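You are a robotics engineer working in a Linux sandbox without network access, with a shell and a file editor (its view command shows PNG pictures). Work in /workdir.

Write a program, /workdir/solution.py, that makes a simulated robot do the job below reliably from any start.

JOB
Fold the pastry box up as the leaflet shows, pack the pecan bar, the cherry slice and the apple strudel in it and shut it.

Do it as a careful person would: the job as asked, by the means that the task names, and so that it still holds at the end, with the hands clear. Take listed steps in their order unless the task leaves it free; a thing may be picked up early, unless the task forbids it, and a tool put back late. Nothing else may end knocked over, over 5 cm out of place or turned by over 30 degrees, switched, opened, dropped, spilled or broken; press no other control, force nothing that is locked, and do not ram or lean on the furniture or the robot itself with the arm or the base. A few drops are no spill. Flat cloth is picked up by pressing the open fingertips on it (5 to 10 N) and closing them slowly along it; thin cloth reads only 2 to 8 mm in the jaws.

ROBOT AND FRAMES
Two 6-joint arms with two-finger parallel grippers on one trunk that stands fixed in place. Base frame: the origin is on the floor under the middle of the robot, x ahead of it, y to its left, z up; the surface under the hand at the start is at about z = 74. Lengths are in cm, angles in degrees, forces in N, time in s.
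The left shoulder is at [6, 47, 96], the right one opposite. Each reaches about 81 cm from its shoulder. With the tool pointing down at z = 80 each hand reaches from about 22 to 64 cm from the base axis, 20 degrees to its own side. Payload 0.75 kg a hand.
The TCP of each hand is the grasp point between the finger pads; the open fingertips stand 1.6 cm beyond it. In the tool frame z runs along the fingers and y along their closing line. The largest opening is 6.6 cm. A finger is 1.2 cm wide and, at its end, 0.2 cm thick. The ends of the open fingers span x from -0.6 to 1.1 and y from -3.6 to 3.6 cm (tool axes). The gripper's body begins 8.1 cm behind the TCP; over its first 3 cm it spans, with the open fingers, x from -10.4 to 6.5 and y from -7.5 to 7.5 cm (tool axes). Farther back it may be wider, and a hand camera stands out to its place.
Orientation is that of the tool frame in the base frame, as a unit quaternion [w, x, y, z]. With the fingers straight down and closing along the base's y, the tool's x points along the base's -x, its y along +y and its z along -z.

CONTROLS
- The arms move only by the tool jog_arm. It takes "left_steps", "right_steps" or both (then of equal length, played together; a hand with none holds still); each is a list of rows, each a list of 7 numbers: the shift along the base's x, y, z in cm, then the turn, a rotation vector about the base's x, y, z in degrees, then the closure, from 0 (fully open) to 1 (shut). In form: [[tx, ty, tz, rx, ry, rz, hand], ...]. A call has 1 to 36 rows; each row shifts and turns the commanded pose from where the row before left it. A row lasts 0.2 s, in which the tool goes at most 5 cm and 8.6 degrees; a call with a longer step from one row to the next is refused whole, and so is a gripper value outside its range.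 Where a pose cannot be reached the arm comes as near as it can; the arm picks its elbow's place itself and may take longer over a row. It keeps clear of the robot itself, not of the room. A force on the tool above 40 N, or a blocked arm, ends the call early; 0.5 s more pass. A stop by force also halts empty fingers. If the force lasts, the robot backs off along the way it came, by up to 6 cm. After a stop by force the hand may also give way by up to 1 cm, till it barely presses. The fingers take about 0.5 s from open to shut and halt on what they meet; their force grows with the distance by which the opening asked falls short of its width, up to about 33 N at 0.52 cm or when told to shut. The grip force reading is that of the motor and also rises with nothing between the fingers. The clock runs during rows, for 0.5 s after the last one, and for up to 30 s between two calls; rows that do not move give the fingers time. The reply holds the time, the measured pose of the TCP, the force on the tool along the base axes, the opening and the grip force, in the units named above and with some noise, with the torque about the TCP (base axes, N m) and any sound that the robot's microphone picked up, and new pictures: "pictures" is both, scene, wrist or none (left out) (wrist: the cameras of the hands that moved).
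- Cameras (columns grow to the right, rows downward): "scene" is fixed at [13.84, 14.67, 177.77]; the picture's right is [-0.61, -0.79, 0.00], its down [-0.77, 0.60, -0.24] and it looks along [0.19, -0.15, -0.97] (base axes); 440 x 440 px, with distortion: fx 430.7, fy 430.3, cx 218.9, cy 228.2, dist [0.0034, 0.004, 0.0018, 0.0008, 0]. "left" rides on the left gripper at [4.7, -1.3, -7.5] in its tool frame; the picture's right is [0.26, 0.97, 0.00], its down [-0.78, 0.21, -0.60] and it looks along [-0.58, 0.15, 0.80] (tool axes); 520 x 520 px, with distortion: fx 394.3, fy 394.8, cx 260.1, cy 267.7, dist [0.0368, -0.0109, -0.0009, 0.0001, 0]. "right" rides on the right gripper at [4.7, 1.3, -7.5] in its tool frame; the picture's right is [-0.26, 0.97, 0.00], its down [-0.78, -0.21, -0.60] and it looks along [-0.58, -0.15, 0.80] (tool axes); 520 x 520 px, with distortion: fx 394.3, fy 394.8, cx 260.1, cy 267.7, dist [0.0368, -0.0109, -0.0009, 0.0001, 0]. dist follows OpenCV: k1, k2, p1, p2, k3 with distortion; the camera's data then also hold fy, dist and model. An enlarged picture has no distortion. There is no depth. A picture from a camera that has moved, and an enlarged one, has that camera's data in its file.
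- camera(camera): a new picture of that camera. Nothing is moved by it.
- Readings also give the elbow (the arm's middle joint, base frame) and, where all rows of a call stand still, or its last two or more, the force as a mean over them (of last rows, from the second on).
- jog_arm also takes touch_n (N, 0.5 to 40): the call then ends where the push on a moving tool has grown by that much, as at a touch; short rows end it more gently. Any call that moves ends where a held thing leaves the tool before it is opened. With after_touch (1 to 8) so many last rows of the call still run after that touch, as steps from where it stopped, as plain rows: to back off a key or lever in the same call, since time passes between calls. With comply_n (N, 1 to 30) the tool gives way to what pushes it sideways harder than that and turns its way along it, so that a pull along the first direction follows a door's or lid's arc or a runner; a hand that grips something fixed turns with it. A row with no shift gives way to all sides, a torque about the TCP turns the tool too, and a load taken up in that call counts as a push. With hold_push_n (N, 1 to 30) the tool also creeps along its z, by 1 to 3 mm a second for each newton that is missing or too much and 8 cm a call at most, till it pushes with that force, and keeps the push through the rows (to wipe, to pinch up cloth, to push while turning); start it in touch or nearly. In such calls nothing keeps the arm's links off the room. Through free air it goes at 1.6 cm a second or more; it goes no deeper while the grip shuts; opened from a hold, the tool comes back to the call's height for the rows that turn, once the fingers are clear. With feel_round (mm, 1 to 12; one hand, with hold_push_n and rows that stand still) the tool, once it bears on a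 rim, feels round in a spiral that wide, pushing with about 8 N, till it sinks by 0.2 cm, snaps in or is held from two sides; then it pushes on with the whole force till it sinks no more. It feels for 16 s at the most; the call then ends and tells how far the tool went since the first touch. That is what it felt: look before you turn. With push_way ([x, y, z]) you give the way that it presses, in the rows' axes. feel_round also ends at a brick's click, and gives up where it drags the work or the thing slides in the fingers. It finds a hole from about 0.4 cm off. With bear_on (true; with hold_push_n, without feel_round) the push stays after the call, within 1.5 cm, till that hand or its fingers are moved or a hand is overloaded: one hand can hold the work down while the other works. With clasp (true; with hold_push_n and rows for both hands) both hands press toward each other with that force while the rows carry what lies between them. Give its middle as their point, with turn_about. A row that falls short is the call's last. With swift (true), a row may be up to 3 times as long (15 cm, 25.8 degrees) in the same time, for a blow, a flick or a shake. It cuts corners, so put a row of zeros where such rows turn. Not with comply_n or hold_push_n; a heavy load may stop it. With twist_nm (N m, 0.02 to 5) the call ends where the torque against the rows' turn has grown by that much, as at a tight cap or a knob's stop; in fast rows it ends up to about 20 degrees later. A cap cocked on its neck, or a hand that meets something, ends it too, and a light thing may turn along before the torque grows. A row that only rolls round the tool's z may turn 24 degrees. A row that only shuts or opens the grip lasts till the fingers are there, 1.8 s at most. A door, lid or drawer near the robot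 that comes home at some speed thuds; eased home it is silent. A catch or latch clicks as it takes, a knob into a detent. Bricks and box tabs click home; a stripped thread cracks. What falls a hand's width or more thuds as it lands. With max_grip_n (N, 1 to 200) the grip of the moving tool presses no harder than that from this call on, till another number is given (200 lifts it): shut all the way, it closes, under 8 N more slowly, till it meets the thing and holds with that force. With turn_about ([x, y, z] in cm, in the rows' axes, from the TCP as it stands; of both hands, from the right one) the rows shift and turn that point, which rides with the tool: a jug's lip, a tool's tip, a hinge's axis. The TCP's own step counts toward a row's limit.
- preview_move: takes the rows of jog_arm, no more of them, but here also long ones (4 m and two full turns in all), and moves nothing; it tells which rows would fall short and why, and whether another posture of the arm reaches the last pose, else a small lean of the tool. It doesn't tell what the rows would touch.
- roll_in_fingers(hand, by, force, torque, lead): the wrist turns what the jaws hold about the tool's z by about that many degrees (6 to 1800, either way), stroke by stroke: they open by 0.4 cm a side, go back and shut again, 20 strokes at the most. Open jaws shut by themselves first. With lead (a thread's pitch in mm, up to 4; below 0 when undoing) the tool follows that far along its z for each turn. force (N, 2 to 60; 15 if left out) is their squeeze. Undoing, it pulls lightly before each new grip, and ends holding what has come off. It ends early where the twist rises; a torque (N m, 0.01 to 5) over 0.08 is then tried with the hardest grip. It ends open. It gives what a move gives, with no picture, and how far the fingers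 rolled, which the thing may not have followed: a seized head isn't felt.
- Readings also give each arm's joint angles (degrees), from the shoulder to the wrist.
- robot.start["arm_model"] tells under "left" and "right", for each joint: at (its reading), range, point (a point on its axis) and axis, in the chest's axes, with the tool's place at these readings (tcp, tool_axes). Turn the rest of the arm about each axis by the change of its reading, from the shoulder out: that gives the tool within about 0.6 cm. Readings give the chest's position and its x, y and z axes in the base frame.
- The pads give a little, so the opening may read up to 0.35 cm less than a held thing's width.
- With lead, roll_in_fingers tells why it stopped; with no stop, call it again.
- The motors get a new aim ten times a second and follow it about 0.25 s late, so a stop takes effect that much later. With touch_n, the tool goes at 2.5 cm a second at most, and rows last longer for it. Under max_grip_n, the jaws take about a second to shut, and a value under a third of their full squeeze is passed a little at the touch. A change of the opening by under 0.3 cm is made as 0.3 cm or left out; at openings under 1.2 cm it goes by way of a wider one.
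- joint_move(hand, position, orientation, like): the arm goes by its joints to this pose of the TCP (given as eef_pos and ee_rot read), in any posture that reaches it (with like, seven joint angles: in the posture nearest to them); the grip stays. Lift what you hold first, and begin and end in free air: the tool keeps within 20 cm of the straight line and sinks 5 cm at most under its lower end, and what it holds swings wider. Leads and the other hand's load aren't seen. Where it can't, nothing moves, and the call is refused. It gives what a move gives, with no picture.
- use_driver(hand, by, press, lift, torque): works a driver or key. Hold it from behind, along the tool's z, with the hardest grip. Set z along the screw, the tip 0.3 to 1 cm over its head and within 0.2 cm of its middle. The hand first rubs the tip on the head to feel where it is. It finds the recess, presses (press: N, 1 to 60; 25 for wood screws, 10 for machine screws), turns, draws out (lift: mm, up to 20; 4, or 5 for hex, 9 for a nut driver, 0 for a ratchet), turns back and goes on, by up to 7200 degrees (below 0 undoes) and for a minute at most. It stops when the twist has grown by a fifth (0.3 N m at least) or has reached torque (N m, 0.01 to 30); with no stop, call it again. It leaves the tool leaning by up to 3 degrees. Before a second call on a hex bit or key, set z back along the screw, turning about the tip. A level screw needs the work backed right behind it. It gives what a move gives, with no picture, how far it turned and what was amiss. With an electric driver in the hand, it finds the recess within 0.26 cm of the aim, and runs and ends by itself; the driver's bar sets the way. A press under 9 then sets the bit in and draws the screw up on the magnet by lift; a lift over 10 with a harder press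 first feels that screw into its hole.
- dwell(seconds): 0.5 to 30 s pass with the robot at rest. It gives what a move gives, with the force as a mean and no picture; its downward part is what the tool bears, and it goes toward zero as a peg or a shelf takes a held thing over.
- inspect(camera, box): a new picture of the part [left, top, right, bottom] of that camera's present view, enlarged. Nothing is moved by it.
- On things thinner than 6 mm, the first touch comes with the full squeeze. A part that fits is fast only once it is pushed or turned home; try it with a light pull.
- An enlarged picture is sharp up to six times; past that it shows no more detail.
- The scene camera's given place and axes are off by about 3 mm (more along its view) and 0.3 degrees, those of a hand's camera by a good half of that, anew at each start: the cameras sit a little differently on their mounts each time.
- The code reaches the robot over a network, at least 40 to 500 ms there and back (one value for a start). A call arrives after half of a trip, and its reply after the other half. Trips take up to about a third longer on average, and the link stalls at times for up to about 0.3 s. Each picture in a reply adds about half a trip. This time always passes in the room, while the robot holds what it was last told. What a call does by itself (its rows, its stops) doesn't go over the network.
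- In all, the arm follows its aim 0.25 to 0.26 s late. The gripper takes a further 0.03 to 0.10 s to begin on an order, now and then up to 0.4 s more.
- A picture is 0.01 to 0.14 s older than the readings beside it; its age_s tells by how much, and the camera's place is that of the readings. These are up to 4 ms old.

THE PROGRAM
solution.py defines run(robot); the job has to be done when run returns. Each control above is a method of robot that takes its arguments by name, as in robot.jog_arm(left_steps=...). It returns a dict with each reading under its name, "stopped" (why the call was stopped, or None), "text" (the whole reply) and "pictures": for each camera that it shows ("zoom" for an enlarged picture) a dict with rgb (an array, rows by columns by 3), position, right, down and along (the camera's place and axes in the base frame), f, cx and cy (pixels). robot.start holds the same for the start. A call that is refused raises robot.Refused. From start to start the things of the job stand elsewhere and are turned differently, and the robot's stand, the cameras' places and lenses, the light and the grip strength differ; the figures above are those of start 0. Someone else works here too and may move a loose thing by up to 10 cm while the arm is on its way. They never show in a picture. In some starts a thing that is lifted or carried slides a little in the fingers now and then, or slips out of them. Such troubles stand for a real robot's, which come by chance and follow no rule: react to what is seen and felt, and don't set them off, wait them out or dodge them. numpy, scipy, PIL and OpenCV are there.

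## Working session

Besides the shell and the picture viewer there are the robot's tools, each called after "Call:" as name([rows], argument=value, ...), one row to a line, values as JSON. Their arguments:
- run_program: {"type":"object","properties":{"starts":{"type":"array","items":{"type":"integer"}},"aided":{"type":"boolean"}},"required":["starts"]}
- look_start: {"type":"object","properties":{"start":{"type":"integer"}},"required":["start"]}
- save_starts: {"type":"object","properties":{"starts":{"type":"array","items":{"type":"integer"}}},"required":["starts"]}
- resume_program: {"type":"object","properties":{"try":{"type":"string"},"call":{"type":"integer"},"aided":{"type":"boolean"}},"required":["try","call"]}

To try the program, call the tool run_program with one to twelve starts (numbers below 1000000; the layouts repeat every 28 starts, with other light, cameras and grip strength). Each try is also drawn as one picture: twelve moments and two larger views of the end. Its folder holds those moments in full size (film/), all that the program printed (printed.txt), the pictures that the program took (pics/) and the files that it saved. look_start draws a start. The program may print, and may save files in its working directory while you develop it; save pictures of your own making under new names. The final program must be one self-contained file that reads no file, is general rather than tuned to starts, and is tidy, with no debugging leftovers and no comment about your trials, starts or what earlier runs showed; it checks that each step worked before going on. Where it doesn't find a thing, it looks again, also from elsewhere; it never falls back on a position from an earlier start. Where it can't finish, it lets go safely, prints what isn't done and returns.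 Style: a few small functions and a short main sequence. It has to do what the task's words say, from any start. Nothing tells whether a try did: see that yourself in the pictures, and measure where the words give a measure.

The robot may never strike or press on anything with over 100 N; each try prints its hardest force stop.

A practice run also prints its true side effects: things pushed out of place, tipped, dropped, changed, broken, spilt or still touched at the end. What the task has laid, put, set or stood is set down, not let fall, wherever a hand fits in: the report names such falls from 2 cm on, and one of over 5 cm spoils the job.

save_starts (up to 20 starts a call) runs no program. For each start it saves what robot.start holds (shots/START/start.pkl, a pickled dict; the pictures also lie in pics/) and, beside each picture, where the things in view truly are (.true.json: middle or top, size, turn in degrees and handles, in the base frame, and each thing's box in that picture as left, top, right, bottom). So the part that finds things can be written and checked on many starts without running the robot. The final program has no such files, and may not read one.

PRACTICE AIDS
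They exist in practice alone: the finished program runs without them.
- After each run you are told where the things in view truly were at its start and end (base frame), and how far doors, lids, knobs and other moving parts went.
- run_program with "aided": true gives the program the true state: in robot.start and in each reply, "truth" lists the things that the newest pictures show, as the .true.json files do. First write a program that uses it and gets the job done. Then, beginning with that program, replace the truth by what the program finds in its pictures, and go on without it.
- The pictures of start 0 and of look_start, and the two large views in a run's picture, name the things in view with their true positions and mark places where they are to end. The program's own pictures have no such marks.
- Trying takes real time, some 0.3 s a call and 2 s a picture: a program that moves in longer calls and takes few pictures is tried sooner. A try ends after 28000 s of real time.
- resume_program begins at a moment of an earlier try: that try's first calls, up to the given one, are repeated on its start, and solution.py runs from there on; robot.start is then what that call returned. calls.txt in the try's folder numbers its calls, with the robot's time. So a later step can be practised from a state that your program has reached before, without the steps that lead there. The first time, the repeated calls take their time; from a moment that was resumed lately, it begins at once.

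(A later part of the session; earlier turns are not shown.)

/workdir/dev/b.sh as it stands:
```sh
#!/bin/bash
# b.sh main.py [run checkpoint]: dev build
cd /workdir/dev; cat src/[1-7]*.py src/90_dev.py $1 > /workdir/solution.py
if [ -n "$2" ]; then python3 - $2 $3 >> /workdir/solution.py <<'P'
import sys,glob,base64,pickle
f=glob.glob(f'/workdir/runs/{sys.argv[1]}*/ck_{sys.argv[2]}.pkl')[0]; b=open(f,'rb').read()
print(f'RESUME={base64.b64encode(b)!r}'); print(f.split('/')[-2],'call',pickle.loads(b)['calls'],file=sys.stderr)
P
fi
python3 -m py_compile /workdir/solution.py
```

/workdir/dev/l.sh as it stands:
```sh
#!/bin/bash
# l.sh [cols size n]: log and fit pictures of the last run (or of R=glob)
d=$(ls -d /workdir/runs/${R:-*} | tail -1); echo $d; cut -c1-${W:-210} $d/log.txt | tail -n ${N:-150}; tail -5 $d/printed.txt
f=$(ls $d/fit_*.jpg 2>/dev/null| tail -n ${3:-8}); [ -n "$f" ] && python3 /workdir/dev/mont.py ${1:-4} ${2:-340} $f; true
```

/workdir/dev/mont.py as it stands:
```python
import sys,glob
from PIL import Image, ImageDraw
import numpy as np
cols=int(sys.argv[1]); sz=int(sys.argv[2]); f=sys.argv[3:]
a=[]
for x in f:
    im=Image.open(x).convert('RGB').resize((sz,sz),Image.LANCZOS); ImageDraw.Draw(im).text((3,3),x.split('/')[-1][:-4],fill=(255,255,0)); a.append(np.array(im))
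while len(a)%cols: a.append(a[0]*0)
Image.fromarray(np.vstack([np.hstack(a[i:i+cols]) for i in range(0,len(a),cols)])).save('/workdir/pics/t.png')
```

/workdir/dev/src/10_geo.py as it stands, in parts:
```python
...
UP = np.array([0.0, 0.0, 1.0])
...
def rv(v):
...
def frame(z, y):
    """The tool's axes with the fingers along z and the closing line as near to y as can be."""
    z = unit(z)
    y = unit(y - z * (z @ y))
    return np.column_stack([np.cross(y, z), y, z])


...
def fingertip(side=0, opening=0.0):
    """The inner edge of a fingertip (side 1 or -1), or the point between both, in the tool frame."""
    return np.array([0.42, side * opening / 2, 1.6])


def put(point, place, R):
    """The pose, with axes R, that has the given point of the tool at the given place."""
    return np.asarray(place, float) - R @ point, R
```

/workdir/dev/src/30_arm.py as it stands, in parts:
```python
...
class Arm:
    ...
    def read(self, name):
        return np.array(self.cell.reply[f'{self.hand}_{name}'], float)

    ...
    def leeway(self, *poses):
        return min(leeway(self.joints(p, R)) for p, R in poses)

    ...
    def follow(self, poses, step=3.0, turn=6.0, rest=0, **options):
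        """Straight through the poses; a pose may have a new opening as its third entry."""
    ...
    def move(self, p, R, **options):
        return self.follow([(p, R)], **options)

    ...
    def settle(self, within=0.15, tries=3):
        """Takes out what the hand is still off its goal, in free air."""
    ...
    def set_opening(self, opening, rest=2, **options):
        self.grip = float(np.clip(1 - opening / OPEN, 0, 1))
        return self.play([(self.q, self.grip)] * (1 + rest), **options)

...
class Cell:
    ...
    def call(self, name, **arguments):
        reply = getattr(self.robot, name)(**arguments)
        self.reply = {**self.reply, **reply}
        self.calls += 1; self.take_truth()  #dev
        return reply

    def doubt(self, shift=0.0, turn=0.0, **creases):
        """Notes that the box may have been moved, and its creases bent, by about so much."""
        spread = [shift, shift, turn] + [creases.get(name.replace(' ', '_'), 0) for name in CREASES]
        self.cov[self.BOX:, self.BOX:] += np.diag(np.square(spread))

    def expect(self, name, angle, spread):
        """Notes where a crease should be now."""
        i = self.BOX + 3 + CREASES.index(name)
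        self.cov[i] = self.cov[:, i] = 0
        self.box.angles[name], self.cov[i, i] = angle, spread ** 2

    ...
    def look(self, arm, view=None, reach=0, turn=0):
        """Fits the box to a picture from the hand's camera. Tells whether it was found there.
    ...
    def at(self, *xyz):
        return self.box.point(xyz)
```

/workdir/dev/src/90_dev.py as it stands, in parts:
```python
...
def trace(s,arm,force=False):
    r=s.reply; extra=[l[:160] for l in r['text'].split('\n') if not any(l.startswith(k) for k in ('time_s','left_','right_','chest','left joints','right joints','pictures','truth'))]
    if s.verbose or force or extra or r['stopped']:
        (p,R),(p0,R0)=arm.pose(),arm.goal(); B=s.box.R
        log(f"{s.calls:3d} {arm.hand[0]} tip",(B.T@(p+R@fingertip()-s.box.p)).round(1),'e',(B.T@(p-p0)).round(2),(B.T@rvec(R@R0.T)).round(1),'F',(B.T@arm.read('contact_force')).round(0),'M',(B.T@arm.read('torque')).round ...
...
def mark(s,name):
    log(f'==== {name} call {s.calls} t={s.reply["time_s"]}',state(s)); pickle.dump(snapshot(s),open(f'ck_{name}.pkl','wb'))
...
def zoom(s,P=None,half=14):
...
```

View /workdir/start0/pics/000_scene.png

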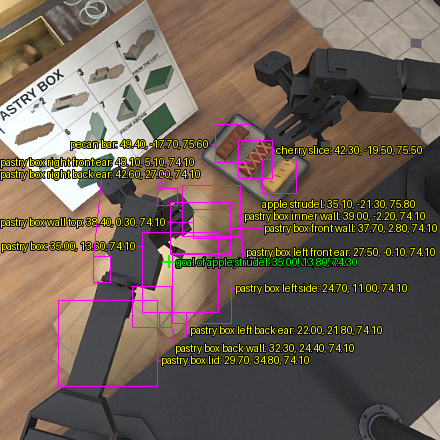

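```bash
cd /workdir/dev; ./l.sh 3 440 3; ls /workdir/runs | tail -8; cat /workdir/runs/024*/log.txt | cut -c1-200 | tail -22
```

```text
/workdir/runs/025_start15
 26 l tip [-9.4 -1.   0.3] e [-0.61 -0.95  1.79] [-1.4 -0.9 -0.2] F [-11.  13.  30.] M [ 0.2 -0.9  0.2] op 6.50/0  @40.6,18.8,15 
 27 l tip [-9.2 -1.   0.3] e [-0.32 -1.    1.81] [-1.7 -0.7 -0.2] F [-8.  8. 29.] M [ 0.4 -0.8  0.1] op 6.11/9  @40.7,18.7,15 
 28 l tip [-9.1 -1.1  0.8] e [-0.75 -1.06  1.82] [-1.5 -0.7  0. ] F [-11.  12.  27.] M [ 0.1 -1.1  0.2] op 6.02/9 left=14.1 @40.7,18.7,15 
 29 l tip [-8.9 -1.1  1.2] e [-0.95 -1.09  1.82] [-1.2 -0.5  0.2] F [-12.  12.  25.] M [ 0.1 -1.   0.1] op 5.92/9 left=25.4 @40.8,18.7,15 
 30 l tip [-8.7 -1.1  1.6] e [-1.17 -1.11  1.85] [-0.9 -0.5  0.3] F [-11.   9.  25.] M [ 0.2 -0.7  0.2] op 5.79/10 left=36.3 @40.8,18.7,15 
 31 l tip [-8.4 -1.2  2. ] e [-1.33 -1.17  1.82] [-0.4  0.3 -0.2] F [-13.  10.  25.] M [ 0.2 -0.5  0.2] op 5.57/8 left=47.9 @40.8,18.7,15 
 32 l tip [-8.  -1.2  2.2] e [-1.56 -1.21  1.83] [-0.2  0.6 -0.6] F [-14.   7.  23.] M [ 0.2 -0.3  0.1] op 5.31/9 left=58.5 @40.8,18.7,15 
 33 l tip [-7.7 -1.3  2.4] e [-1.71 -1.29  1.86] [-0.6  0.8 -1.4] F [-14.   8.  22.] M [ 0.2 -0.   0.1] op 5.06/9 left=65.1 @41.0,18.7,15 
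 36 l tip [-6.7 -1.   2.8] e [ 1.08 -0.89  1.88] [-3.3 -1.7  0.3] F [10. -9. 16.] M [ 0.1 -0.3 -0.3] op 6.46/0 left=29.3 @41.1,18.8,15 
 37 l tip [-7.8 -1.   0.6] e [ 2.16 -0.93  2.15] [-3.2 -1.7  1.3] F [ 9. -3. 26.] M [ 0.3  0.9 -0.1] op 6.50/0  @41.0,18.8,15 
 38 l tip [-7.8 -1.1  0.6] e [ 0.97 -0.99  2.14] [-3.  -1.7  1.1] F [-0.  6. 25.] M [-0.   0.5 -0. ] op 6.56/0  @41.0,18.8,15 
 39 l tip [-10.1  -1.5   0.4] e [-1.25 -1.42  1.96] [-2.1 -0.4 -0.9] F [-13.  10.  30.] M [-0.   0.2  0.1] op 1.25/5 left=1.0 LBE=1.0 @41.5,18.7,15 z74.3 tilt1 
 41 l tip [-9.6 -1.6  2.7] e [-1.81 -1.64  1.76] [-1.5  0.4 -1.6] F [-11.   3.  20.] M [ 0.2 -0.2 -0. ] op 6.30/0 left=1.2 LBE=1.1 @42.8,18.9,16 z74.3 tilt1 
 42 l tip [-10.5  -1.7   0.3] e [-0.46 -1.61  1.79] [-2.7 -0.8 -0.3] F [-5. -2. 24.] M [ 0.3 -0.7  0.2] op 6.50/0 left=1.3 LBE=1.1 @43.0,19.1,16 z74.3 tilt1 
==== end call 42 t 70.5 left=1.3 LBE=1.1 @43.0,19.1,16 z74.3 tilt1
020_start26
021_start15
021_start2
021_start22
022_start15
023_start15
024_start15
025_start15
 18 l tip [-10.   -0.2   0.5] e [ 0.08 -0.21  0.81] [-0.8 -0.3 -0. ] F [-2.  5. 11.] M [ 0.3 -0.2  0.1] op 6.59/0  @40.1,19.1,15 
 19 l tip [-9.9 -0.3  0.5] e [ 0.15 -0.24  1.3 ] [-0.9 -0.4  0.6] F [-5.  9. 22.] M [ 0.4 -0.5  0.2] op 6.53/0  @40.1,19.1,15 
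 20 l tip [-9.8 -0.4  0.5] e [ 0.23 -0.37  1.59] [-1.2 -0.6  0.8] F [-4.  9. 27.] M [ 0.5 -0.7  0.2] op 6.53/0  @40.2,19.0,15 
 21 l tip [-9.8 -0.5  0.4] e [ 0.25 -0.45  1.59] [-1.  -0.6  1. ] F [-5.  9. 26.] M [ 0.4 -0.6  0.3] op 6.53/0  @40.3,18.9,15 
 22 l tip [-9.7 -0.6  0.3] e [ 0.3  -0.55  1.6 ] [-1.3 -0.6  1.2] F [-4.  6. 26.] M [ 0.5 -0.8  0.3] op 6.53/0  @40.3,18.9,15 
 23 l tip [-9.7 -0.6  0.3] e [ 0.35 -0.58  1.58] [-1.3 -0.6  1.4] F [-4.  6. 27.] M [ 0.5 -0.8  0.4] op 6.53/0  @40.4,18.9,15 
 24 l tip [-9.7 -0.8  0.3] e [ 0.32 -0.72  1.69] [-1.6 -0.6 -0.7] F [-0.  3. 25.] M [ 0.4  0.9 -0.1] op 6.59/0  @40.4,18.9,15 
 25 l tip [-9.7 -0.8  0.3] e [ 0.32 -0.71  1.6 ] [-1.7 -0.9 -0.7] F [-3.  9. 22.] M [-0.   0.3 -0.2] op 6.59/0  @40.4,18.9,15 
a -2 depth 1.4849999999999999
==== level call 25 t=33.7  @40.4,18.9,15
 26 l tip [-9.6 -0.8  0.3] e [ 0.4  -0.75  1.59] [-1.8 -1.  -0.5] F [-3.  9. 22.] M [-0.1 -0.6  0. ] op 6.08/12  @40.3,18.8,15 
 27 l tip [-9.5 -0.8  0.9] e [ 0.17 -0.75  1.58] [-1.9 -1.4 -0.1] F [-6.  8. 21.] M [ 0. -1.  0.] op 6.02/12 left=16.1 @40.3,18.8,15 
 28 l tip [-9.5 -0.8  1.4] e [ 0.01 -0.77  1.55] [-1.6 -0.7 -0.2] F [-4.  4. 17.] M [ 0.1 -0.5  0. ] op 5.50/8 left=28.8 @40.3,18.8,15 
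 29 l tip [-9.8 -0.8  1.4] e [-0.72 -0.82  1.26] [-1.1  0.  -0.7] F [-7.  3. 11.] M [ 0.1  0.  -0.1] op 3.94/0 left=11.5 @40.5,18.9,15 
   look FAILED 0.36 [-4, 48, 48, 47]
 31 l tip [-10.   -0.7   2.5] e [-0.72 -0.67  1.54] [-0.3 -0.   0.2] F [-9.  8. 19.] M [ 0.2 -0.4  0.1] op 6.30/0 left=11.0 @41.0,18.9,15 
 32   look5 q=0.81 124 [-8, 123, 123, 124] step [ 0.  -0.   0.6  0.9 -0.3 -0. ] err [1.6 0.9 1.7] 
==== end call 32 t 47.7 left=11.0 @41.0,18.9,15
```

View /workdir/pics/t.png

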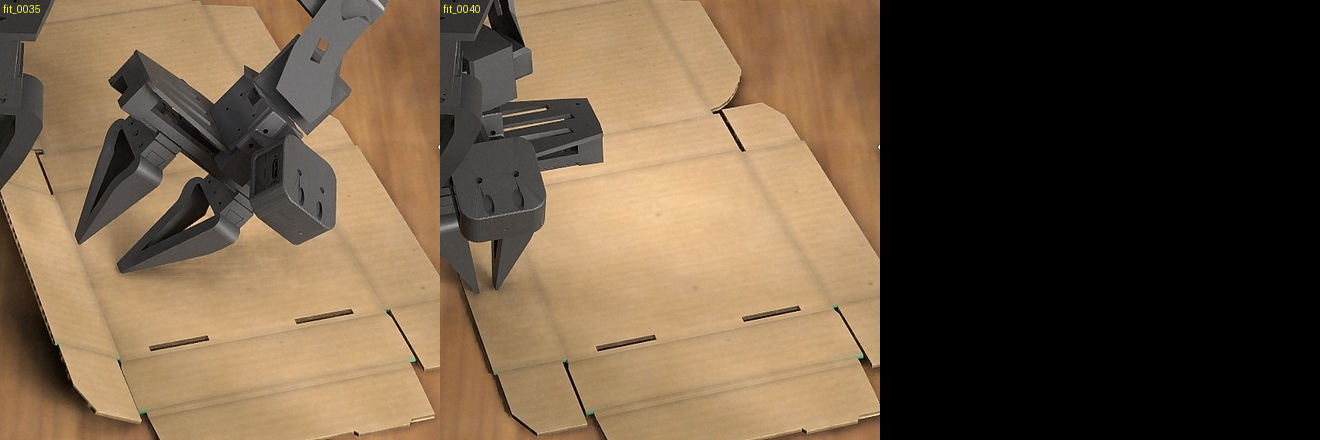

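```bash
cd /workdir/dev; cat > m1.py <<'P'
def main(cell):
    arm=cell.left; arm.pressing=True
    n=-cell.box.R[:,0]; d=1.65; C=cell.at(-8.4+d,0,0.3)
    def tool(a,s): return rv(a*np.cross(n,UP))@frame(-UP,s*n)
    def pose(a,w,depth,s,lean=0): return (*put(fingertip(-s,w),C-depth*UP-lean*n,tool(a,s)),)
    s=max((1,-1),key=lambda s:arm.leeway(pose(0,6.6,0,s),pose(45,5,0,s)))
    cell.verbose=1
    depth=1.7; a0=-2
    arm.move(*pose(a0,6.6,depth,s,1.2),rest=1)
    arm.set_opening(0,0,max_grip_n=11); w=arm.read('opening')
    for top in (8,16,24,32,40,46):
        arm.move(*pose(top,w,depth,s,1.2+0.03*top),turn=1.5); w=arm.read('opening'); a=top
    cell.mark('rocked')
    arm.move(*pose(a,w,depth,s,1.6),step=0.3)
    arm.move(*pose(a,w,1.0,s,1.2),step=0.3)
    for w2 in (w+0.35,w+0.7,6.6):
        arm.set_opening(w2,2,max_grip_n=200)
    arm.move(*pose(a,w,0,s,1.2),step=0.3)
    arm.move(*pose(a,w,-3,s,1.2),step=0.5)
    for k in range(3):
        cell.call('dwell',seconds=5); cell.trace(arm)
    cell.zoom()
P
./b.sh m1.py 024 level
```

```text
024_start15 call 25
```

Call:
resume_program(try="024_start15", call=25, aided=true)

```text
start 15: the program ran to its end; ended at 84 s after 20 calls; force stops 0; side effects: none; picture: runs/026_start15/film.png
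truly, at the start (base frame, cm): pastry box middle [40.1, 19.1, 74.1], turned 15.0 degrees; pecan bar middle [47.5, -34.0, 75.6], turned 115.0 degrees; pastry box inside top [40.1, 19.3, 74.3], turned 15.0 degrees; cherry slice middle [44.4, -27.3, 75.5], turned 115.0 degrees; apple strudel middle [41.2, -20.6, 75.8], turned 113.0 degrees; pastry box front wall middle [42.9, 8.3, 74.1], turned to -0.0 degrees (shut 90.0, open 0.0); pastry box left side middle [29.8, 16.4, 74.1], turned to 0.0 degrees (shut 90.0, open 0.0); pastry box wall top middle [43.6, 5.8, 74.1], turned to -0.0 degrees (shut 90.0, open 0.0); pastry box left front ear middle [32.7, 5.4, 74.1], turned to -0.0 degrees (shut 90.0, open 0.0); pastry box inner wall middle [44.2, 3.3, 74.1], turned to -0.0 degrees (shut 90.0, open 0.0); pastry box right side middle [50.4, 21.8, 74.1], turned to 0.0 degrees (shut 90.0, open 0.0); pastry box back wall middle [37.3, 29.9, 74.1], turned to -0.0 degrees (shut 90.0, open 0.0); pastry box right front ear middle [53.3, 10.7, 74.1], turned to -0.0 degrees (shut 90.0, open 0.0); pastry box left back ear middle [27.0, 27.2, 74.1], turned to 0.0 degrees (shut 90.0, open 0.0); pastry box right back ear middle [47.6, 32.5, 74.1], turned to 0.0 degrees (shut 90.0, open 0.0); pastry box lid middle [34.6, 40.2, 74.1], turned to 0.0 degrees (shut 90.0, open 0.0)
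truly, at the end (base frame, cm): pastry box middle [41.4, 18.8, 74.2], turned 15.0 degrees; pecan bar middle [47.5, -34.0, 75.6], turned 115.0 degrees; pastry box inside top [41.3, 18.9, 74.3], turned 15.0 degrees; cherry slice middle [44.4, -27.3, 75.5], turned 115.0 degrees; apple strudel middle [41.2, -20.6, 75.8], turned 113.0 degrees; pastry box left side middle [31.3, 16.0, 75.3], turned to 29.2 degrees (shut 90.0, open 0.0); pastry box left back ear middle [28.4, 26.7, 75.2], turned to 0.1 degrees (shut 90.0, open 0.0); pastry box left front ear middle [34.4, 5.0, 75.2], turned to 0.0 degrees (shut 90.0, open 0.0); pastry box front wall middle [44.3, 8.0, 74.2], turned to 0.1 degrees (shut 90.0, open 0.0); pastry box back wall middle [38.4, 29.5, 74.2], turned to 0.0 degrees (shut 90.0, open 0.0); pastry box wall top middle [45.0, 5.5, 74.2], turned to -0.0 degrees (shut 90.0, open 0.0); pastry box inner wall middle [45.7, 3.0, 74.2], turned to -0.0 degrees (shut 90.0, open 0.0); pastry box right side middle [51.6, 21.6, 74.2], turned to 0.0 degrees (shut 90.0, open 0.0); pastry box right back ear middle [48.7, 32.3, 74.2], turned to 0.1 degrees (shut 90.0, open 0.0); pastry box right front ear middle [54.6, 10.5, 74.2], turned to 0.0 degrees (shut 90.0, open 0.0); pastry box left lid wing middle [26.2, 37.5, 74.2], turned to 0.0 degrees (shut 90.0, open 0.0)
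truly, parts that move: pastry box front wall turns from 90 (shut) to 0 (open) degrees: -0 at the start, -0 to 0.1 on the way, 0.1 at the end; pastry box left side turns from 90 (shut) to 0 (open) degrees: 0 at the start, 0 to 65 on the way, 29.2 at the end; pastry box wall top turns from 90 (shut) to 0 (open) degrees: -0 at the start, -0 to -0 on the way, -0 at the end; pastry box left front ear turns from 90 (shut) to 0 (open) degrees: -0 at the start, -0 to -0 on the way, 0 at the end; pastry box inner wall turns from 90 (shut) to 0 (open) degrees: -0 at the start, -0 to -0 on the way, -0 at the end; pastry box right side turns from 90 (shut) to 0 (open) degrees: 0 at the start, 0 to 0 on the way, 0 at the end; pastry box back wall turns from 90 (shut) to 0 (open) degrees: -0 at the start, -0 to -0 on the way, 0 at the end; pastry box right front ear turns from 90 (shut) to 0 (open) degrees: -0 at the start, -0 to -0 on the way, 0 at the end
```

```bash
cd /workdir/dev; ./l.sh 3 440 3
```

```text
/workdir/runs/026_start15
 26 l tip [-9.4 -1.   0.3] e [-0.61 -0.95  1.79] [-1.4 -0.9 -0.2] F [-11.  13.  30.] M [ 0.2 -0.9  0.2] op 6.50/0  @40.6,18.8,15 
 27 l tip [-9.2 -1.   0.3] e [-0.32 -1.    1.81] [-1.7 -0.7 -0.2] F [-8.  8. 29.] M [ 0.4 -0.8  0.1] op 6.11/9  @40.7,18.7,15 
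 28 l tip [-9.1 -1.1  0.8] e [-0.75 -1.06  1.82] [-1.5 -0.7  0. ] F [-11.  12.  27.] M [ 0.1 -1.1  0.2] op 6.02/9 left=14.1 @40.7,18.7,15 
 29 l tip [-8.9 -1.1  1.2] e [-0.95 -1.09  1.82] [-1.2 -0.5  0.2] F [-12.  12.  25.] M [ 0.1 -1.   0.1] op 5.92/9 left=25.4 @40.8,18.7,15 
 30 l tip [-8.7 -1.1  1.6] e [-1.17 -1.11  1.85] [-0.9 -0.5  0.3] F [-11.   9.  25.] M [ 0.2 -0.7  0.2] op 5.79/10 left=36.3 @40.8,18.7,15 
 31 l tip [-8.4 -1.2  2. ] e [-1.33 -1.17  1.82] [-0.4  0.3 -0.2] F [-13.  10.  25.] M [ 0.2 -0.5  0.2] op 5.57/8 left=47.9 @40.8,18.7,15 
 32 l tip [-8.  -1.2  2.2] e [-1.55 -1.21  1.83] [-0.3  0.6 -0.7] F [-14.   7.  24.] M [ 0.2 -0.2  0.1] op 5.31/9 left=58.5 @40.8,18.7,15 
 33 l tip [-7.7 -1.3  2.4] e [-1.71 -1.3   1.86] [-0.5  0.8 -1.3] F [-12.   6.  21.] M [0.2 0.1 0. ] op 5.06/8 left=65.0 @41.0,18.7,15 
==== rocked call 33 t=53.0 left=65.0 @41.0,18.7,15
 34 l tip [-5.9 -0.4  1.2] e [ 0.95 -0.37  0.78] [-0.6 -0.7 -0. ] F [ 6. -4. -1.] M [ 0.1  0.1 -0.2] op 1.25/0 left=29.2 @41.0,18.8,15 stopped in row 1 (left hand): the held thing left the tool; the commanded p
 35 l tip [-7.  -0.3  1.6] e [ 0.31 -0.29  0.47] [-0.6 -0.6 -0.1] F [ 5. -5. -6.] M [-0.  -0.2  0. ] op 0.00/26 left=29.2 @41.0,18.8,15 
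 36 l tip [-7.3 -0.6  2.4] e [ 0.03 -0.62  1.29] [-1.  -0.5  0. ] F [ 5. -5.  2.] M [ 0.3  0.1 -0.1] op 5.34/0 left=29.2 @41.2,18.8,15 
 37 l tip [-7.3 -0.7  2.5] e [ 0.   -0.65  1.39] [-1.1 -0.4  0. ] F [ 3. -4.  6.] M [ 0.3  0.1 -0.1] op 5.60/0 left=29.2 @41.2,18.8,15 
 38 l tip [-7.4 -0.7  2.8] e [-0.12 -0.72  1.7 ] [-1.1 -0.2 -0.1] F [-1.  1.  9.] M [0.1 0.  0. ] op 6.43/0 left=29.2 @41.3,18.7,15 
 39 l tip [-7.5 -0.7  2.9] e [-0.16 -0.72  0.75] [-1.2 -0.3 -0.4] F [ 5. -7. -2.] M [-0.1 -0.1  0.1] op 6.53/0 left=29.2 @41.3,18.7,15 
 40 l tip [-7.2 -0.5  5.5] e [ 0.08 -0.53  0.39] [-0.6 -0.5 -0.1] F [ 6. -8. -6.] M [-0.1 -0.1  0.1] op 6.59/0 left=29.2 @41.4,18.8,15 
 41 l tip [-7.2 -0.5  5.6] e [ 0.08 -0.47  0.47] [-0.6 -0.6 -0.2] F [ 6. -7. -5.] M [-0.1 -0.1  0.1] op 6.59/0 left=29.2 @41.4,18.8,15 
 42 l tip [-7.2 -0.5  5.7] e [ 0.06 -0.45  0.55] [-0.6 -0.6 -0.2] F [ 5. -6. -4.] M [-0. -0.  0.] op 6.59/0 left=29.2 @41.4,18.8,15 
 43 l tip [-7.2 -0.5  5.7] e [ 0.08 -0.45  0.61] [-0.7 -0.5 -0.2] F [ 3. -4. -4.] M [-0.1  0.   0. ] op 6.59/0 left=29.2 @41.4,18.8,15 
==== end call 45 t 82.6 left=29.2 @41.4,18.8,15
```

```bash
cd /workdir/dev; cat > m1.py <<'P'
def main(cell):
    arm=cell.left; arm.pressing=False
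    n=-cell.box.R[:,0]; d=1.65; C=cell.at(-8.4+d,0,0.3)
    def tool(a,s): return rv(a*np.cross(n,UP))@frame(-UP,s*n)
    def pose(a,w,depth,s,lean=0): return (*put(fingertip(-s,w),C-depth*UP-lean*n,tool(a,s)),)
    s=max((1,-1),key=lambda s:arm.leeway(pose(0,6.6,0,s),pose(45,5,0,s)))
    cell.verbose=1
    arm.follow([(*pose(46,6.6,-1,s,1),6.6)],max_grip_n=200)
    arm.move(*pose(0,6.6,-6,s))
    cell.doubt(1,2); cell.expect('left',30,8)
    cell.look(arm)
    n=-cell.box.R[:,0]; d=1.3; C=cell.at(-8.4+d,0,0.3)
    arm.move(*pose(3,6.6,-1,s)); arm.settle()
    arm.pressing=True
    depth=1.4
    arm.move(*pose(3,6.6,depth,s,0.6),step=0.6)
    cell.mark('planted')
    arm.set_opening(0,0,max_grip_n=12); w=arm.read('opening')
    for top in (8,14,20,26,32):
        arm.move(*pose(top,w,depth,s,0.8),turn=1.5); w=arm.read('opening'); a=top
    cell.zoom()
P
./b.sh m1.py 026 rocked
```

```text
026_start15 call 33
```

Call:
resume_program(try="026_start15", call=33, aided=true)

```text
start 15: the program ran to its end; ended at 77 s after 14 calls; force stops 0; side effects: bake box is still touched; bake box left side is still touched; picture: runs/027_start15/film.png
truly, at the start (base frame, cm): pastry box middle [40.1, 19.1, 74.1], turned 15.0 degrees; pecan bar middle [47.5, -34.0, 75.6], turned 115.0 degrees; pastry box inside top [40.1, 19.3, 74.3], turned 15.0 degrees; cherry slice middle [44.4, -27.3, 75.5], turned 115.0 degrees; apple strudel middle [41.2, -20.6, 75.8], turned 113.0 degrees; pastry box front wall middle [42.9, 8.3, 74.1], turned to -0.0 degrees (shut 90.0, open 0.0); pastry box left side middle [29.8, 16.4, 74.1], turned to 0.0 degrees (shut 90.0, open 0.0); pastry box wall top middle [43.6, 5.8, 74.1], turned to -0.0 degrees (shut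 90.0, open 0.0); pastry box left front ear middle [32.7, 5.4, 74.1], turned to -0.0 degrees (shut 90.0, open 0.0); pastry box inner wall middle [44.2, 3.3, 74.1], turned to -0.0 degrees (shut 90.0, open 0.0); pastry box right side middle [50.4, 21.8, 74.1], turned to 0.0 degrees (shut 90.0, open 0.0); pastry box back wall middle [37.3, 29.9, 74.1], turned to -0.0 degrees (shut 90.0, open 0.0); pastry box right front ear middle [53.3, 10.7, 74.1], turned to -0.0 degrees (shut 90.0, open 0.0); pastry box left back ear middle [27.0, 27.2, 74.1], turned to 0.0 degrees (shut 90.0, open 0.0); pastry box right back ear middle [47.6, 32.5, 74.1], turned to 0.0 degrees (shut 90.0, open 0.0); pastry box lid middle [34.6, 40.2, 74.1], turned to 0.0 degrees (shut 90.0, open 0.0)
truly, at the end (base frame, cm): pastry box middle [40.2, 19.4, 74.1], turned 18.0 degrees; pecan bar middle [47.5, -34.0, 75.6], turned 115.0 degrees; pastry box inside top [40.2, 19.5, 74.3], turned 18.0 degrees; cherry slice middle [44.4, -27.3, 75.5], turned 115.0 degrees; apple strudel middle [41.2, -20.6, 75.8], turned 113.0 degrees; pastry box left side middle [31.5, 16.6, 76.3], turned to 69.6 degrees (shut 90.0, open 0.0); pastry box left front ear middle [35.1, 5.7, 76.3], turned to 1.2 degrees (shut 90.0, open 0.0); pastry box left back ear middle [28.1, 27.1, 76.3], turned to 0.1 degrees (shut 90.0, open 0.0); pastry box front wall middle [43.7, 8.8, 74.2], turned to 0.4 degrees (shut 90.0, open 0.0); pastry box back wall middle [36.8, 30.0, 74.2], turned to 0.1 degrees (shut 90.0, open 0.0); pastry box wall top middle [44.5, 6.3, 74.2], turned to 0.0 degrees (shut 90.0, open 0.0); pastry box inner wall middle [45.3, 3.9, 74.2], turned to -0.0 degrees (shut 90.0, open 0.0); pastry box right side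 middle [50.4, 22.7, 74.2], turned to 1.0 degrees (shut 90.0, open 0.0); pastry box right front ear middle [53.9, 11.8, 74.2], turned to 0.1 degrees (shut 90.0, open 0.0); pastry box right back ear middle [46.9, 33.2, 74.2], turned to -0.1 degrees (shut 90.0, open 0.0); pastry box left lid wing middle [24.2, 37.4, 74.2], turned to 1.3 degrees (shut 90.0, open 0.0)
truly, parts that move: pastry box front wall turns from 90 (shut) to 0 (open) degrees: -0 at the start, -0 to 0.4 on the way, 0.4 at the end; pastry box left side turns from 90 (shut) to 0 (open) degrees: 0 at the start, 0 to 70.2 on the way, 69.6 at the end; pastry box wall top turns from 90 (shut) to 0 (open) degrees: -0 at the start, -0 to -0 on the way, 0 at the end; pastry box left front ear turns from 90 (shut) to 0 (open) degrees: -0 at the start, -0 to 1.2 on the way, 1.2 at the end; pastry box inner wall turns from 90 (shut) to 0 (open) degrees: -0 at the start, -0 to -0 on the way, -0 at the end; pastry box right side turns from 90 (shut) to 0 (open) degrees: 0 at the start, 0 to 1.1 on the way, 1 at the end; pastry box back wall turns from 90 (shut) to 0 (open) degrees: -0 at the start, -0.5 to 0.1 on the way, 0.1 at the end; pastry box right front ear turns from 90 (shut) to 0 (open) degrees: -0 at the start, -0 to 0.1 on the way, 0.1 at the end
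```

```bash
cd /workdir/dev; ./l.sh 3 440 3
```

```text
/workdir/runs/027_start15
 34 l tip [-7.9  0.   3.5] e [ 0.1   0.04 -0.2 ] [ 0.2 -0.3  0.2] F [ 8. -8. -7.] M [ 0.   0.1 -0. ] op 6.59/0 left=29.2 @40.5,19.8,16 z75.3 tilt5 
 35 l tip [-10.2  -0.1   6.3] e [-0.12 -0.06 -0.01] [-0.4  0.1 -0.3] F [ 3. -9. -3.] M [0.1 0.2 0. ] op 6.59/0 left=29.2 @36.4,18.5,18 z85.5 tilt61 
   look FAILED 0.39 [-15, 65, 62, 62]
 37 l tip [-10.4  -0.1   1.7] e [-0.04 -0.05  0.25] [-0.3 -0.3 -0.1] F [ 1. -1.  2.] M [ 0.2  0.1 -0.1] op 6.59/0 left=29.5 LFE=1.2 right=1.1 @39.8,19.8,17 
 38 l tip [-10.4   0.1   1.4] e [ 0.01  0.06 -0.11] [ 0.   0.2 -0.1] F [-3.  6.  1.] M [-0.1 -0.1 -0. ] op 6.59/0 left=29.5 LFE=1.2 right=1.1 @39.8,19.8,17 
 39 l tip [-9.9 -0.3  0.6] e [-0.11 -0.3   1.53] [-0.7 -0.1  1. ] F [-8. 15. 32.] M [ 0.5 -0.9  0.2] op 6.46/0 left=29.4 LFE=1.2 right=1.0 @40.1,19.6,18 
==== planted call 39 t=61.2 left=29.4 LFE=1.2 right=1.0 @40.1,19.6,18
 40 l tip [-9.3 -0.4  0.5] e [ 0.5  -0.36  1.48] [-1.1 -0.5  1.3] F [-3.  9. 29.] M [ 0.5 -0.4  0.2] op 5.34/10 left=29.6 LFE=1.2 right=1.0 @40.1,19.5,18 
 41 l tip [-9.2 -0.5  0.8] e [-0.27 -0.43  1.51] [-0.9 -0.3  1.2] F [-8. 14. 28.] M [ 0.3 -0.7  0.2] op 5.25/10 left=37.1 LFE=1.2 right=1.0 @40.2,19.5,18 
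 42 l tip [-9.1 -0.5  1. ] e [-0.23 -0.45  1.52] [-0.7 -0.2  1. ] F [-8. 12. 27.] M [ 0.2 -0.7  0.2] op 5.09/10 left=45.7 LFE=1.2 right=1.0 @40.2,19.4,18 
 43 l tip [-8.9 -0.5  1.3] e [-0.21 -0.45  1.53] [-0.7 -0.1  0.9] F [-8. 12. 27.] M [ 0.3 -0.5  0.2] op 4.93/10 left=54.3 LFE=1.2 right=1.0 @40.2,19.4,18 
 44 l tip [-8.7 -0.5  1.5] e [-0.21 -0.48  1.52] [-0.8 -0.   0.5] F [-9. 11. 26.] M [ 0.1 -0.6  0.1] op 4.74/9 left=62.6 LFE=1.2 right=1.0 @40.2,19.4,18 
 45 l tip [-8.6 -0.5  1.6] e [-0.27 -0.51  1.5 ] [-0.9 -0.1 -0. ] F [-7. 11. 25.] M [-0.  -0.4  0.1] op 4.48/9 left=70.2 LFE=1.2 right=1.0 @40.2,19.4,18 
==== end call 47 t 75.7 left=69.8 LFE=1.2 LW=1.3 right=1.0 @40.2,19.4,18
```

View /workdir/runs/027_start15/film.png

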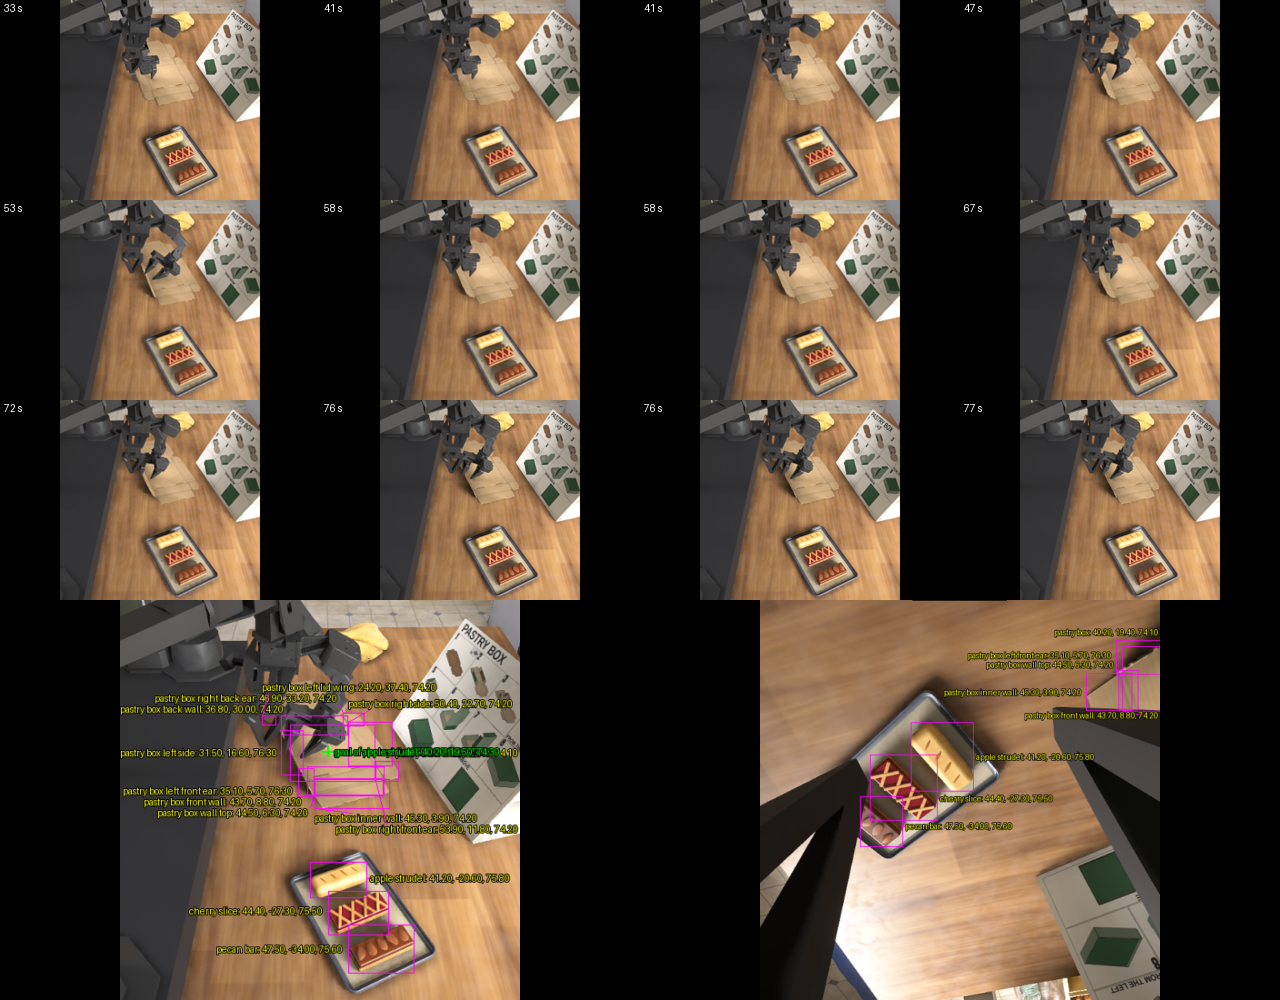

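```bash
cd /workdir/dev; ./l.sh 3 440 3 >/dev/null
```

```text
(no output)
```

View /workdir/pics/t.png

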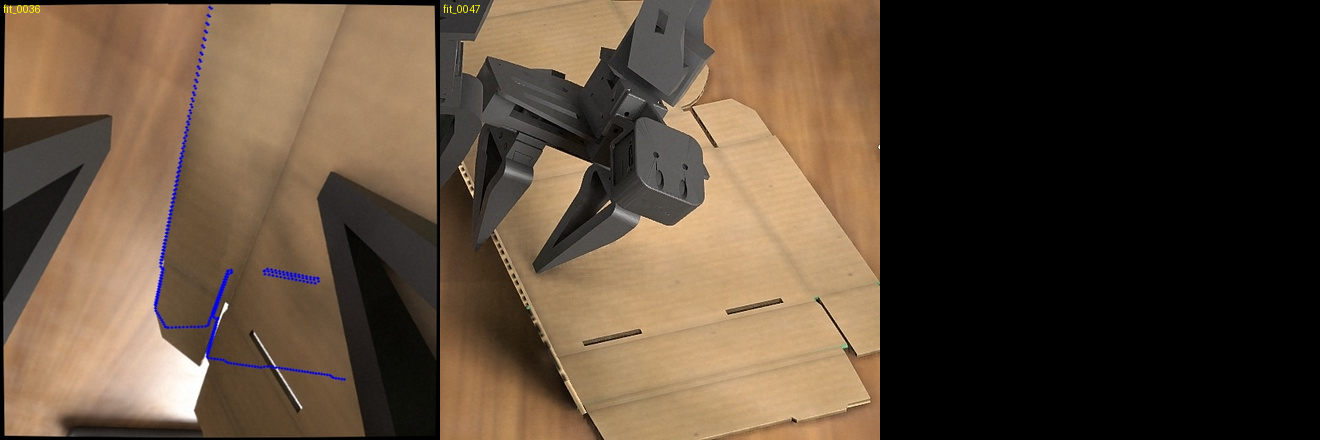

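```bash
cd /workdir/dev; cat > m1.py <<'P'
def main(cell):
    arm=cell.left
    n=-cell.box.R[:,0]; d=1.3; C=cell.at(-8.4+d,0,0.3)
    def tool(a,s): return rv(a*np.cross(n,UP))@frame(-UP,s*n)
    def pose(a,w,depth,s,lean=0): return (*put(fingertip(-s,w),C-depth*UP-lean*n,tool(a,s)),)
    s=max((1,-1),key=lambda s:arm.leeway(pose(0,6.6,0,s),pose(45,5,0,s)))
    cell.verbose=1
    depth=1.2
    for N in (14,18):
        arm.set_opening(0,0,max_grip_n=N); w=arm.read('opening')
        for top in (10,20,28,34,40,46):
            if w<2.6 and top>34: break
            arm.move(*pose(top,w,depth,s,0.8),turn=1.5); w=arm.read('opening'); a=top
        cell.call('dwell',seconds=3); cell.trace(arm)
        cell.zoom()
        arm.set_opening(w,1)
        arm.follow([(*pose(a,6.6,depth,s,0.5),6.6)],step=0.2,rest=2)
        arm.move(*pose(3,6.6,depth,s,0.5),turn=3)
P
./b.sh m1.py 027 planted
```

```text
027_start15 call 39
```

Call:
resume_program(try="027_start15", call=39, aided=true)

```text
start 15: the program ran to its end; ended at 117 s after 23 calls; force stops 0; side effects: bake box is still touched; picture: runs/028_start15/film.png
truly, at the start (base frame, cm): pastry box middle [40.1, 19.1, 74.1], turned 15.0 degrees; pecan bar middle [47.5, -34.0, 75.6], turned 115.0 degrees; pastry box inside top [40.1, 19.3, 74.3], turned 15.0 degrees; cherry slice middle [44.4, -27.3, 75.5], turned 115.0 degrees; apple strudel middle [41.2, -20.6, 75.8], turned 113.0 degrees; pastry box front wall middle [42.9, 8.3, 74.1], turned to -0.0 degrees (shut 90.0, open 0.0); pastry box left side middle [29.8, 16.4, 74.1], turned to 0.0 degrees (shut 90.0, open 0.0); pastry box wall top middle [43.6, 5.8, 74.1], turned to -0.0 degrees (shut 90.0, open 0.0); pastry box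 left front ear middle [32.7, 5.4, 74.1], turned to -0.0 degrees (shut 90.0, open 0.0); pastry box inner wall middle [44.2, 3.3, 74.1], turned to -0.0 degrees (shut 90.0, open 0.0); pastry box right side middle [50.4, 21.8, 74.1], turned to 0.0 degrees (shut 90.0, open 0.0); pastry box back wall middle [37.3, 29.9, 74.1], turned to -0.0 degrees (shut 90.0, open 0.0); pastry box right front ear middle [53.3, 10.7, 74.1], turned to -0.0 degrees (shut 90.0, open 0.0); pastry box left back ear middle [27.0, 27.2, 74.1], turned to 0.0 degrees (shut 90.0, open 0.0); pastry box right back ear middle [47.6, 32.5, 74.1], turned to 0.0 degrees (shut 90.0, open 0.0); pastry box lid middle [34.6, 40.2, 74.1], turned to 0.0 degrees (shut 90.0, open 0.0)
truly, at the end (base frame, cm): pastry box middle [41.4, 18.6, 74.1], turned 14.0 degrees; pecan bar middle [47.5, -34.0, 75.6], turned 115.0 degrees; pastry box inside top [41.4, 18.8, 74.3], turned 14.0 degrees; cherry slice middle [44.4, -27.3, 75.5], turned 115.0 degrees; apple strudel middle [41.2, -20.6, 75.8], turned 113.0 degrees; pastry box left side middle [32.5, 16.3, 76.3], turned to 68.4 degrees (shut 90.0, open 0.0); pastry box left front ear middle [35.4, 5.3, 76.3], turned to 1.1 degrees (shut 90.0, open 0.0); pastry box left back ear middle [29.7, 27.1, 76.2], turned to 0.1 degrees (shut 90.0, open 0.0); pastry box front wall middle [44.2, 7.8, 74.2], turned to 0.1 degrees (shut 90.0, open 0.0); pastry box back wall middle [38.6, 29.5, 74.1], turned to 0.0 degrees (shut 90.0, open 0.0); pastry box wall top middle [44.8, 5.3, 74.2], turned to 0.0 degrees (shut 90.0, open 0.0); pastry box inner wall middle [45.5, 2.8, 74.2], turned to -0.0 degrees (shut 90.0, open 0.0); pastry box right side middle [51.7, 21.3, 74.2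], turned to 0.9 degrees (shut 90.0, open 0.0); pastry box left lid wing middle [26.5, 37.7, 74.2], turned to 1.3 degrees (shut 90.0, open 0.0); pastry box right front ear middle [54.6, 10.2, 74.2], turned to 0.1 degrees (shut 90.0, open 0.0); pastry box right back ear middle [49.0, 32.0, 74.2], turned to -0.0 degrees (shut 90.0, open 0.0)
truly, parts that move: pastry box front wall turns from 90 (shut) to 0 (open) degrees: -0 at the start, -0 to 0.4 on the way, 0.1 at the end; pastry box left side turns from 90 (shut) to 0 (open) degrees: 0 at the start, 0 to 117.6 on the way, 68.4 at the end; pastry box wall top turns from 90 (shut) to 0 (open) degrees: -0 at the start, -0 to -0 on the way, 0 at the end; pastry box left front ear turns from 90 (shut) to 0 (open) degrees: -0 at the start, -0 to 1.2 on the way, 1.1 at the end; pastry box inner wall turns from 90 (shut) to 0 (open) degrees: -0 at the start, -0 to -0 on the way, -0 at the end; pastry box right side turns from 90 (shut) to 0 (open) degrees: 0 at the start, 0 to 1.1 on the way, 0.9 at the end; pastry box back wall turns from 90 (shut) to 0 (open) degrees: -0 at the start, -0.5 to 0.1 on the way, 0 at the end; pastry box right front ear turns from 90 (shut) to 0 (open) degrees: -0 at the start, -0 to 0.1 on the way, 0.1 at the end
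```

```bash
cd /workdir/dev; ./l.sh 3 440 3
```

```text
/workdir/runs/028_start15
 40 l tip [-9.3 -0.4  0.5] e [ 0.48 -0.33  1.47] [-1.2 -0.6  1.3] F [-5. 13. 29.] M [ 0.2 -0.8  0.1] op 5.34/13 left=29.6 LFE=1.2 LW=1.3 right=1.0 @40.1,19.5,18 
 41 l tip [-9.2 -0.4  0.9] e [-0.27 -0.38  1.32] [-0.8 -0.1  1.1] F [-8. 14. 25.] M [ 0.  -0.6  0.2] op 5.18/12 left=40.1 LFE=1.2 LW=1.3 right=1.0 @40.1,19.5,18 
 42 l tip [-9.5 -0.5  1.2] e [-0.78 -0.54  1.21] [-0.7  0.5 -0.6] F [-8.  8. 20.] M [ 0.1 -0.3 -0. ] op 4.22/10 left=50.7 LFE=1.2 LW=1.3 right=1.0 @40.2,19.4,18 
 43 l tip [-9.1 -0.8  1.4] e [-0.99 -0.77  1.29] [-0.9  0.1 -0.8] F [-10.   9.  21.] M [-0.1 -0.5  0.1] op 3.71/14 left=56.6 LFE=1.2 LW=1.3 right=1.0 @40.8,19.3,18 
 44 l tip [-9.  -0.8  1.6] e [-1.16 -0.82  1.41] [-0.9  0.5 -1.1] F [-11.  10.  24.] M [-0.1 -0.5  0.1] op 3.71/13 left=63.2 LFE=1.2 LW=1.3 right=1.0 @40.8,19.3,18 
 45 l tip [-8.8 -0.8  1.7] e [-1.08 -0.76  1.42] [-0.2  0.7 -0.6] F [-11.  10.  24.] M [ 0.1 -0.3  0.2] op 3.65/13 left=69.7 LFE=1.2 LW=1.3 right=1.0 @40.9,19.3,18 
 46 l tip [-8.6 -0.8  1.9] e [-1.03 -0.76  1.44] [-0.3  0.9 -0.5] F [-12.   9.  21.] M [ 0.1 -0.3  0.1] op 3.62/12 left=76.6 LFE=1.2 LW=1.3 right=1.0 @40.9,19.3,18 
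 47 l tip [-8.5 -0.8  1.9] e [-0.97 -0.79  1.46] [-0.3  0.9 -0.6] F [-10.   8.  22.] M [ 0.2 -0.1  0.1] op 3.55/11 left=77.0 LFE=1.2 LW=1.3 right=1.0 @40.9,19.3,17 
 50 l tip [-8.4 -0.9  2. ] e [-0.86 -0.89  1.57] [-0.4  0.9 -0.3] F [-10.   9.  22.] M [ 0.2 -0.2  0.1] op 4.13/13 left=67.5 LFE=1.2 LW=1.3 right=1.0 @41.1,19.3,18 
 51 l tip [-9.2 -0.9  2.8] e [-0.28 -0.87  1.3 ] [-0.7  0.5  0.1] F [ 1. -4. 19.] M [ 0.5  0.  -0.2] op 6.34/0 left=42.9 LFE=1.2 LW=1.3 right=1.0 @41.1,19.3,18 
 52 l tip [-10.2  -0.9   0.6] e [-0.3  -0.9   1.32] [-1.  -0.1  0.4] F [-5.  2. 24.] M [ 0.4 -0.6  0.2] op 6.46/0 left=42.9 LFE=1.2 LW=1.3 right=1.0 @41.2,19.3,18 
 53 l tip [-8.7 -0.7  0.5] e [ 1.17 -0.68  1.23] [-2.1 -1.3  0.9] F [ 4. -2. 13.] M [ 0.1 -0.2  0.1] op 1.89/6 left=64.5 LFE=1.1 LW=1.3 right=1.0 @40.6,19.0,16 
 54 l tip [-8.2 -0.7  0.4] e [-1.01 -0.7   1.19] [-0.7  0.2  0.3] F [-12.  10.  22.] M [ 0.2 -0.4  0.1] op 0.22/17 left=96.9 LFE=1.1 LW=1.3 right=1.0 @40.2,18.8,15 
 55 l tip [-7.6 -1.   0.5] e [-1.21 -1.03  1.32] [-0.3  0.   0.2] F [-11.   8.  21.] M [ 0.4 -0.6  0.2] op 0.26/18 left=104.2 LFE=1.1 LW=1.3 right=1.0 @40.9,18.6,15 
 56 l tip [-7.5 -1.1  0.5] e [-1.05 -1.09  1.35] [-0.1  0.   0.3] F [-11.   8.  20.] M [-0.1 -1.2  0.4] op 0.29/19 left=111.0 LFE=1.1 LW=1.3 right=0.9 @41.1,18.6,15 
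 57 l tip [-7.4 -1.1  0.5] e [-1.   -1.1   1.36] [-0.1 -0.5  0.1] F [-10.   5.  19.] M [ 0.4 -1.1  0. ] op 0.29/19 left=116.3 LFE=1.1 LW=1.3 right=0.9 @41.1,18.6,15 
 58 l tip [-7.4 -1.1  0.5] e [-0.94 -1.09  1.34] [-0.1 -0.2  0.2] F [-9.  4. 18.] M [ 0.5 -0.7  0. ] op 0.26/18 left=117.6 LFE=1.1 LW=1.3 right=0.9 @41.1,18.6,15 
 60 l tip [-7.2 -1.1  0.5] e [-0.78 -1.08  1.35] [-0.6 -0.1  0.2] F [-7.  2. 20.] M [ 0.4 -0.3  0. ] op 0.32/0 left=117.3 LFE=1.1 LW=1.3 right=0.9 @41.3,18.6,15 
 61 l tip [-9.6 -1.   2.3] e [-0.25 -1.02  1.32] [-1.1  0.2  0. ] F [ 1. -5. 17.] M [ 0.1 -0.1 -0.1] op 6.40/0 left=68.4 LFE=1.1 LW=1.3 right=0.9 @41.4,18.6,14 
 62 l tip [-10.2  -1.1   0.6] e [-0.27 -1.06  1.36] [-1.3 -0.1  0. ] F [-4. -2. 20.] M [ 0.3 -0.5  0.2] op 6.46/0 left=68.4 LFE=1.1 LW=1.3 right=0.9 @41.4,18.6,14 
==== end call 62 t 116.7 left=68.4 LFE=1.1 LW=1.3 right=0.9 @41.4,18.6,14
```

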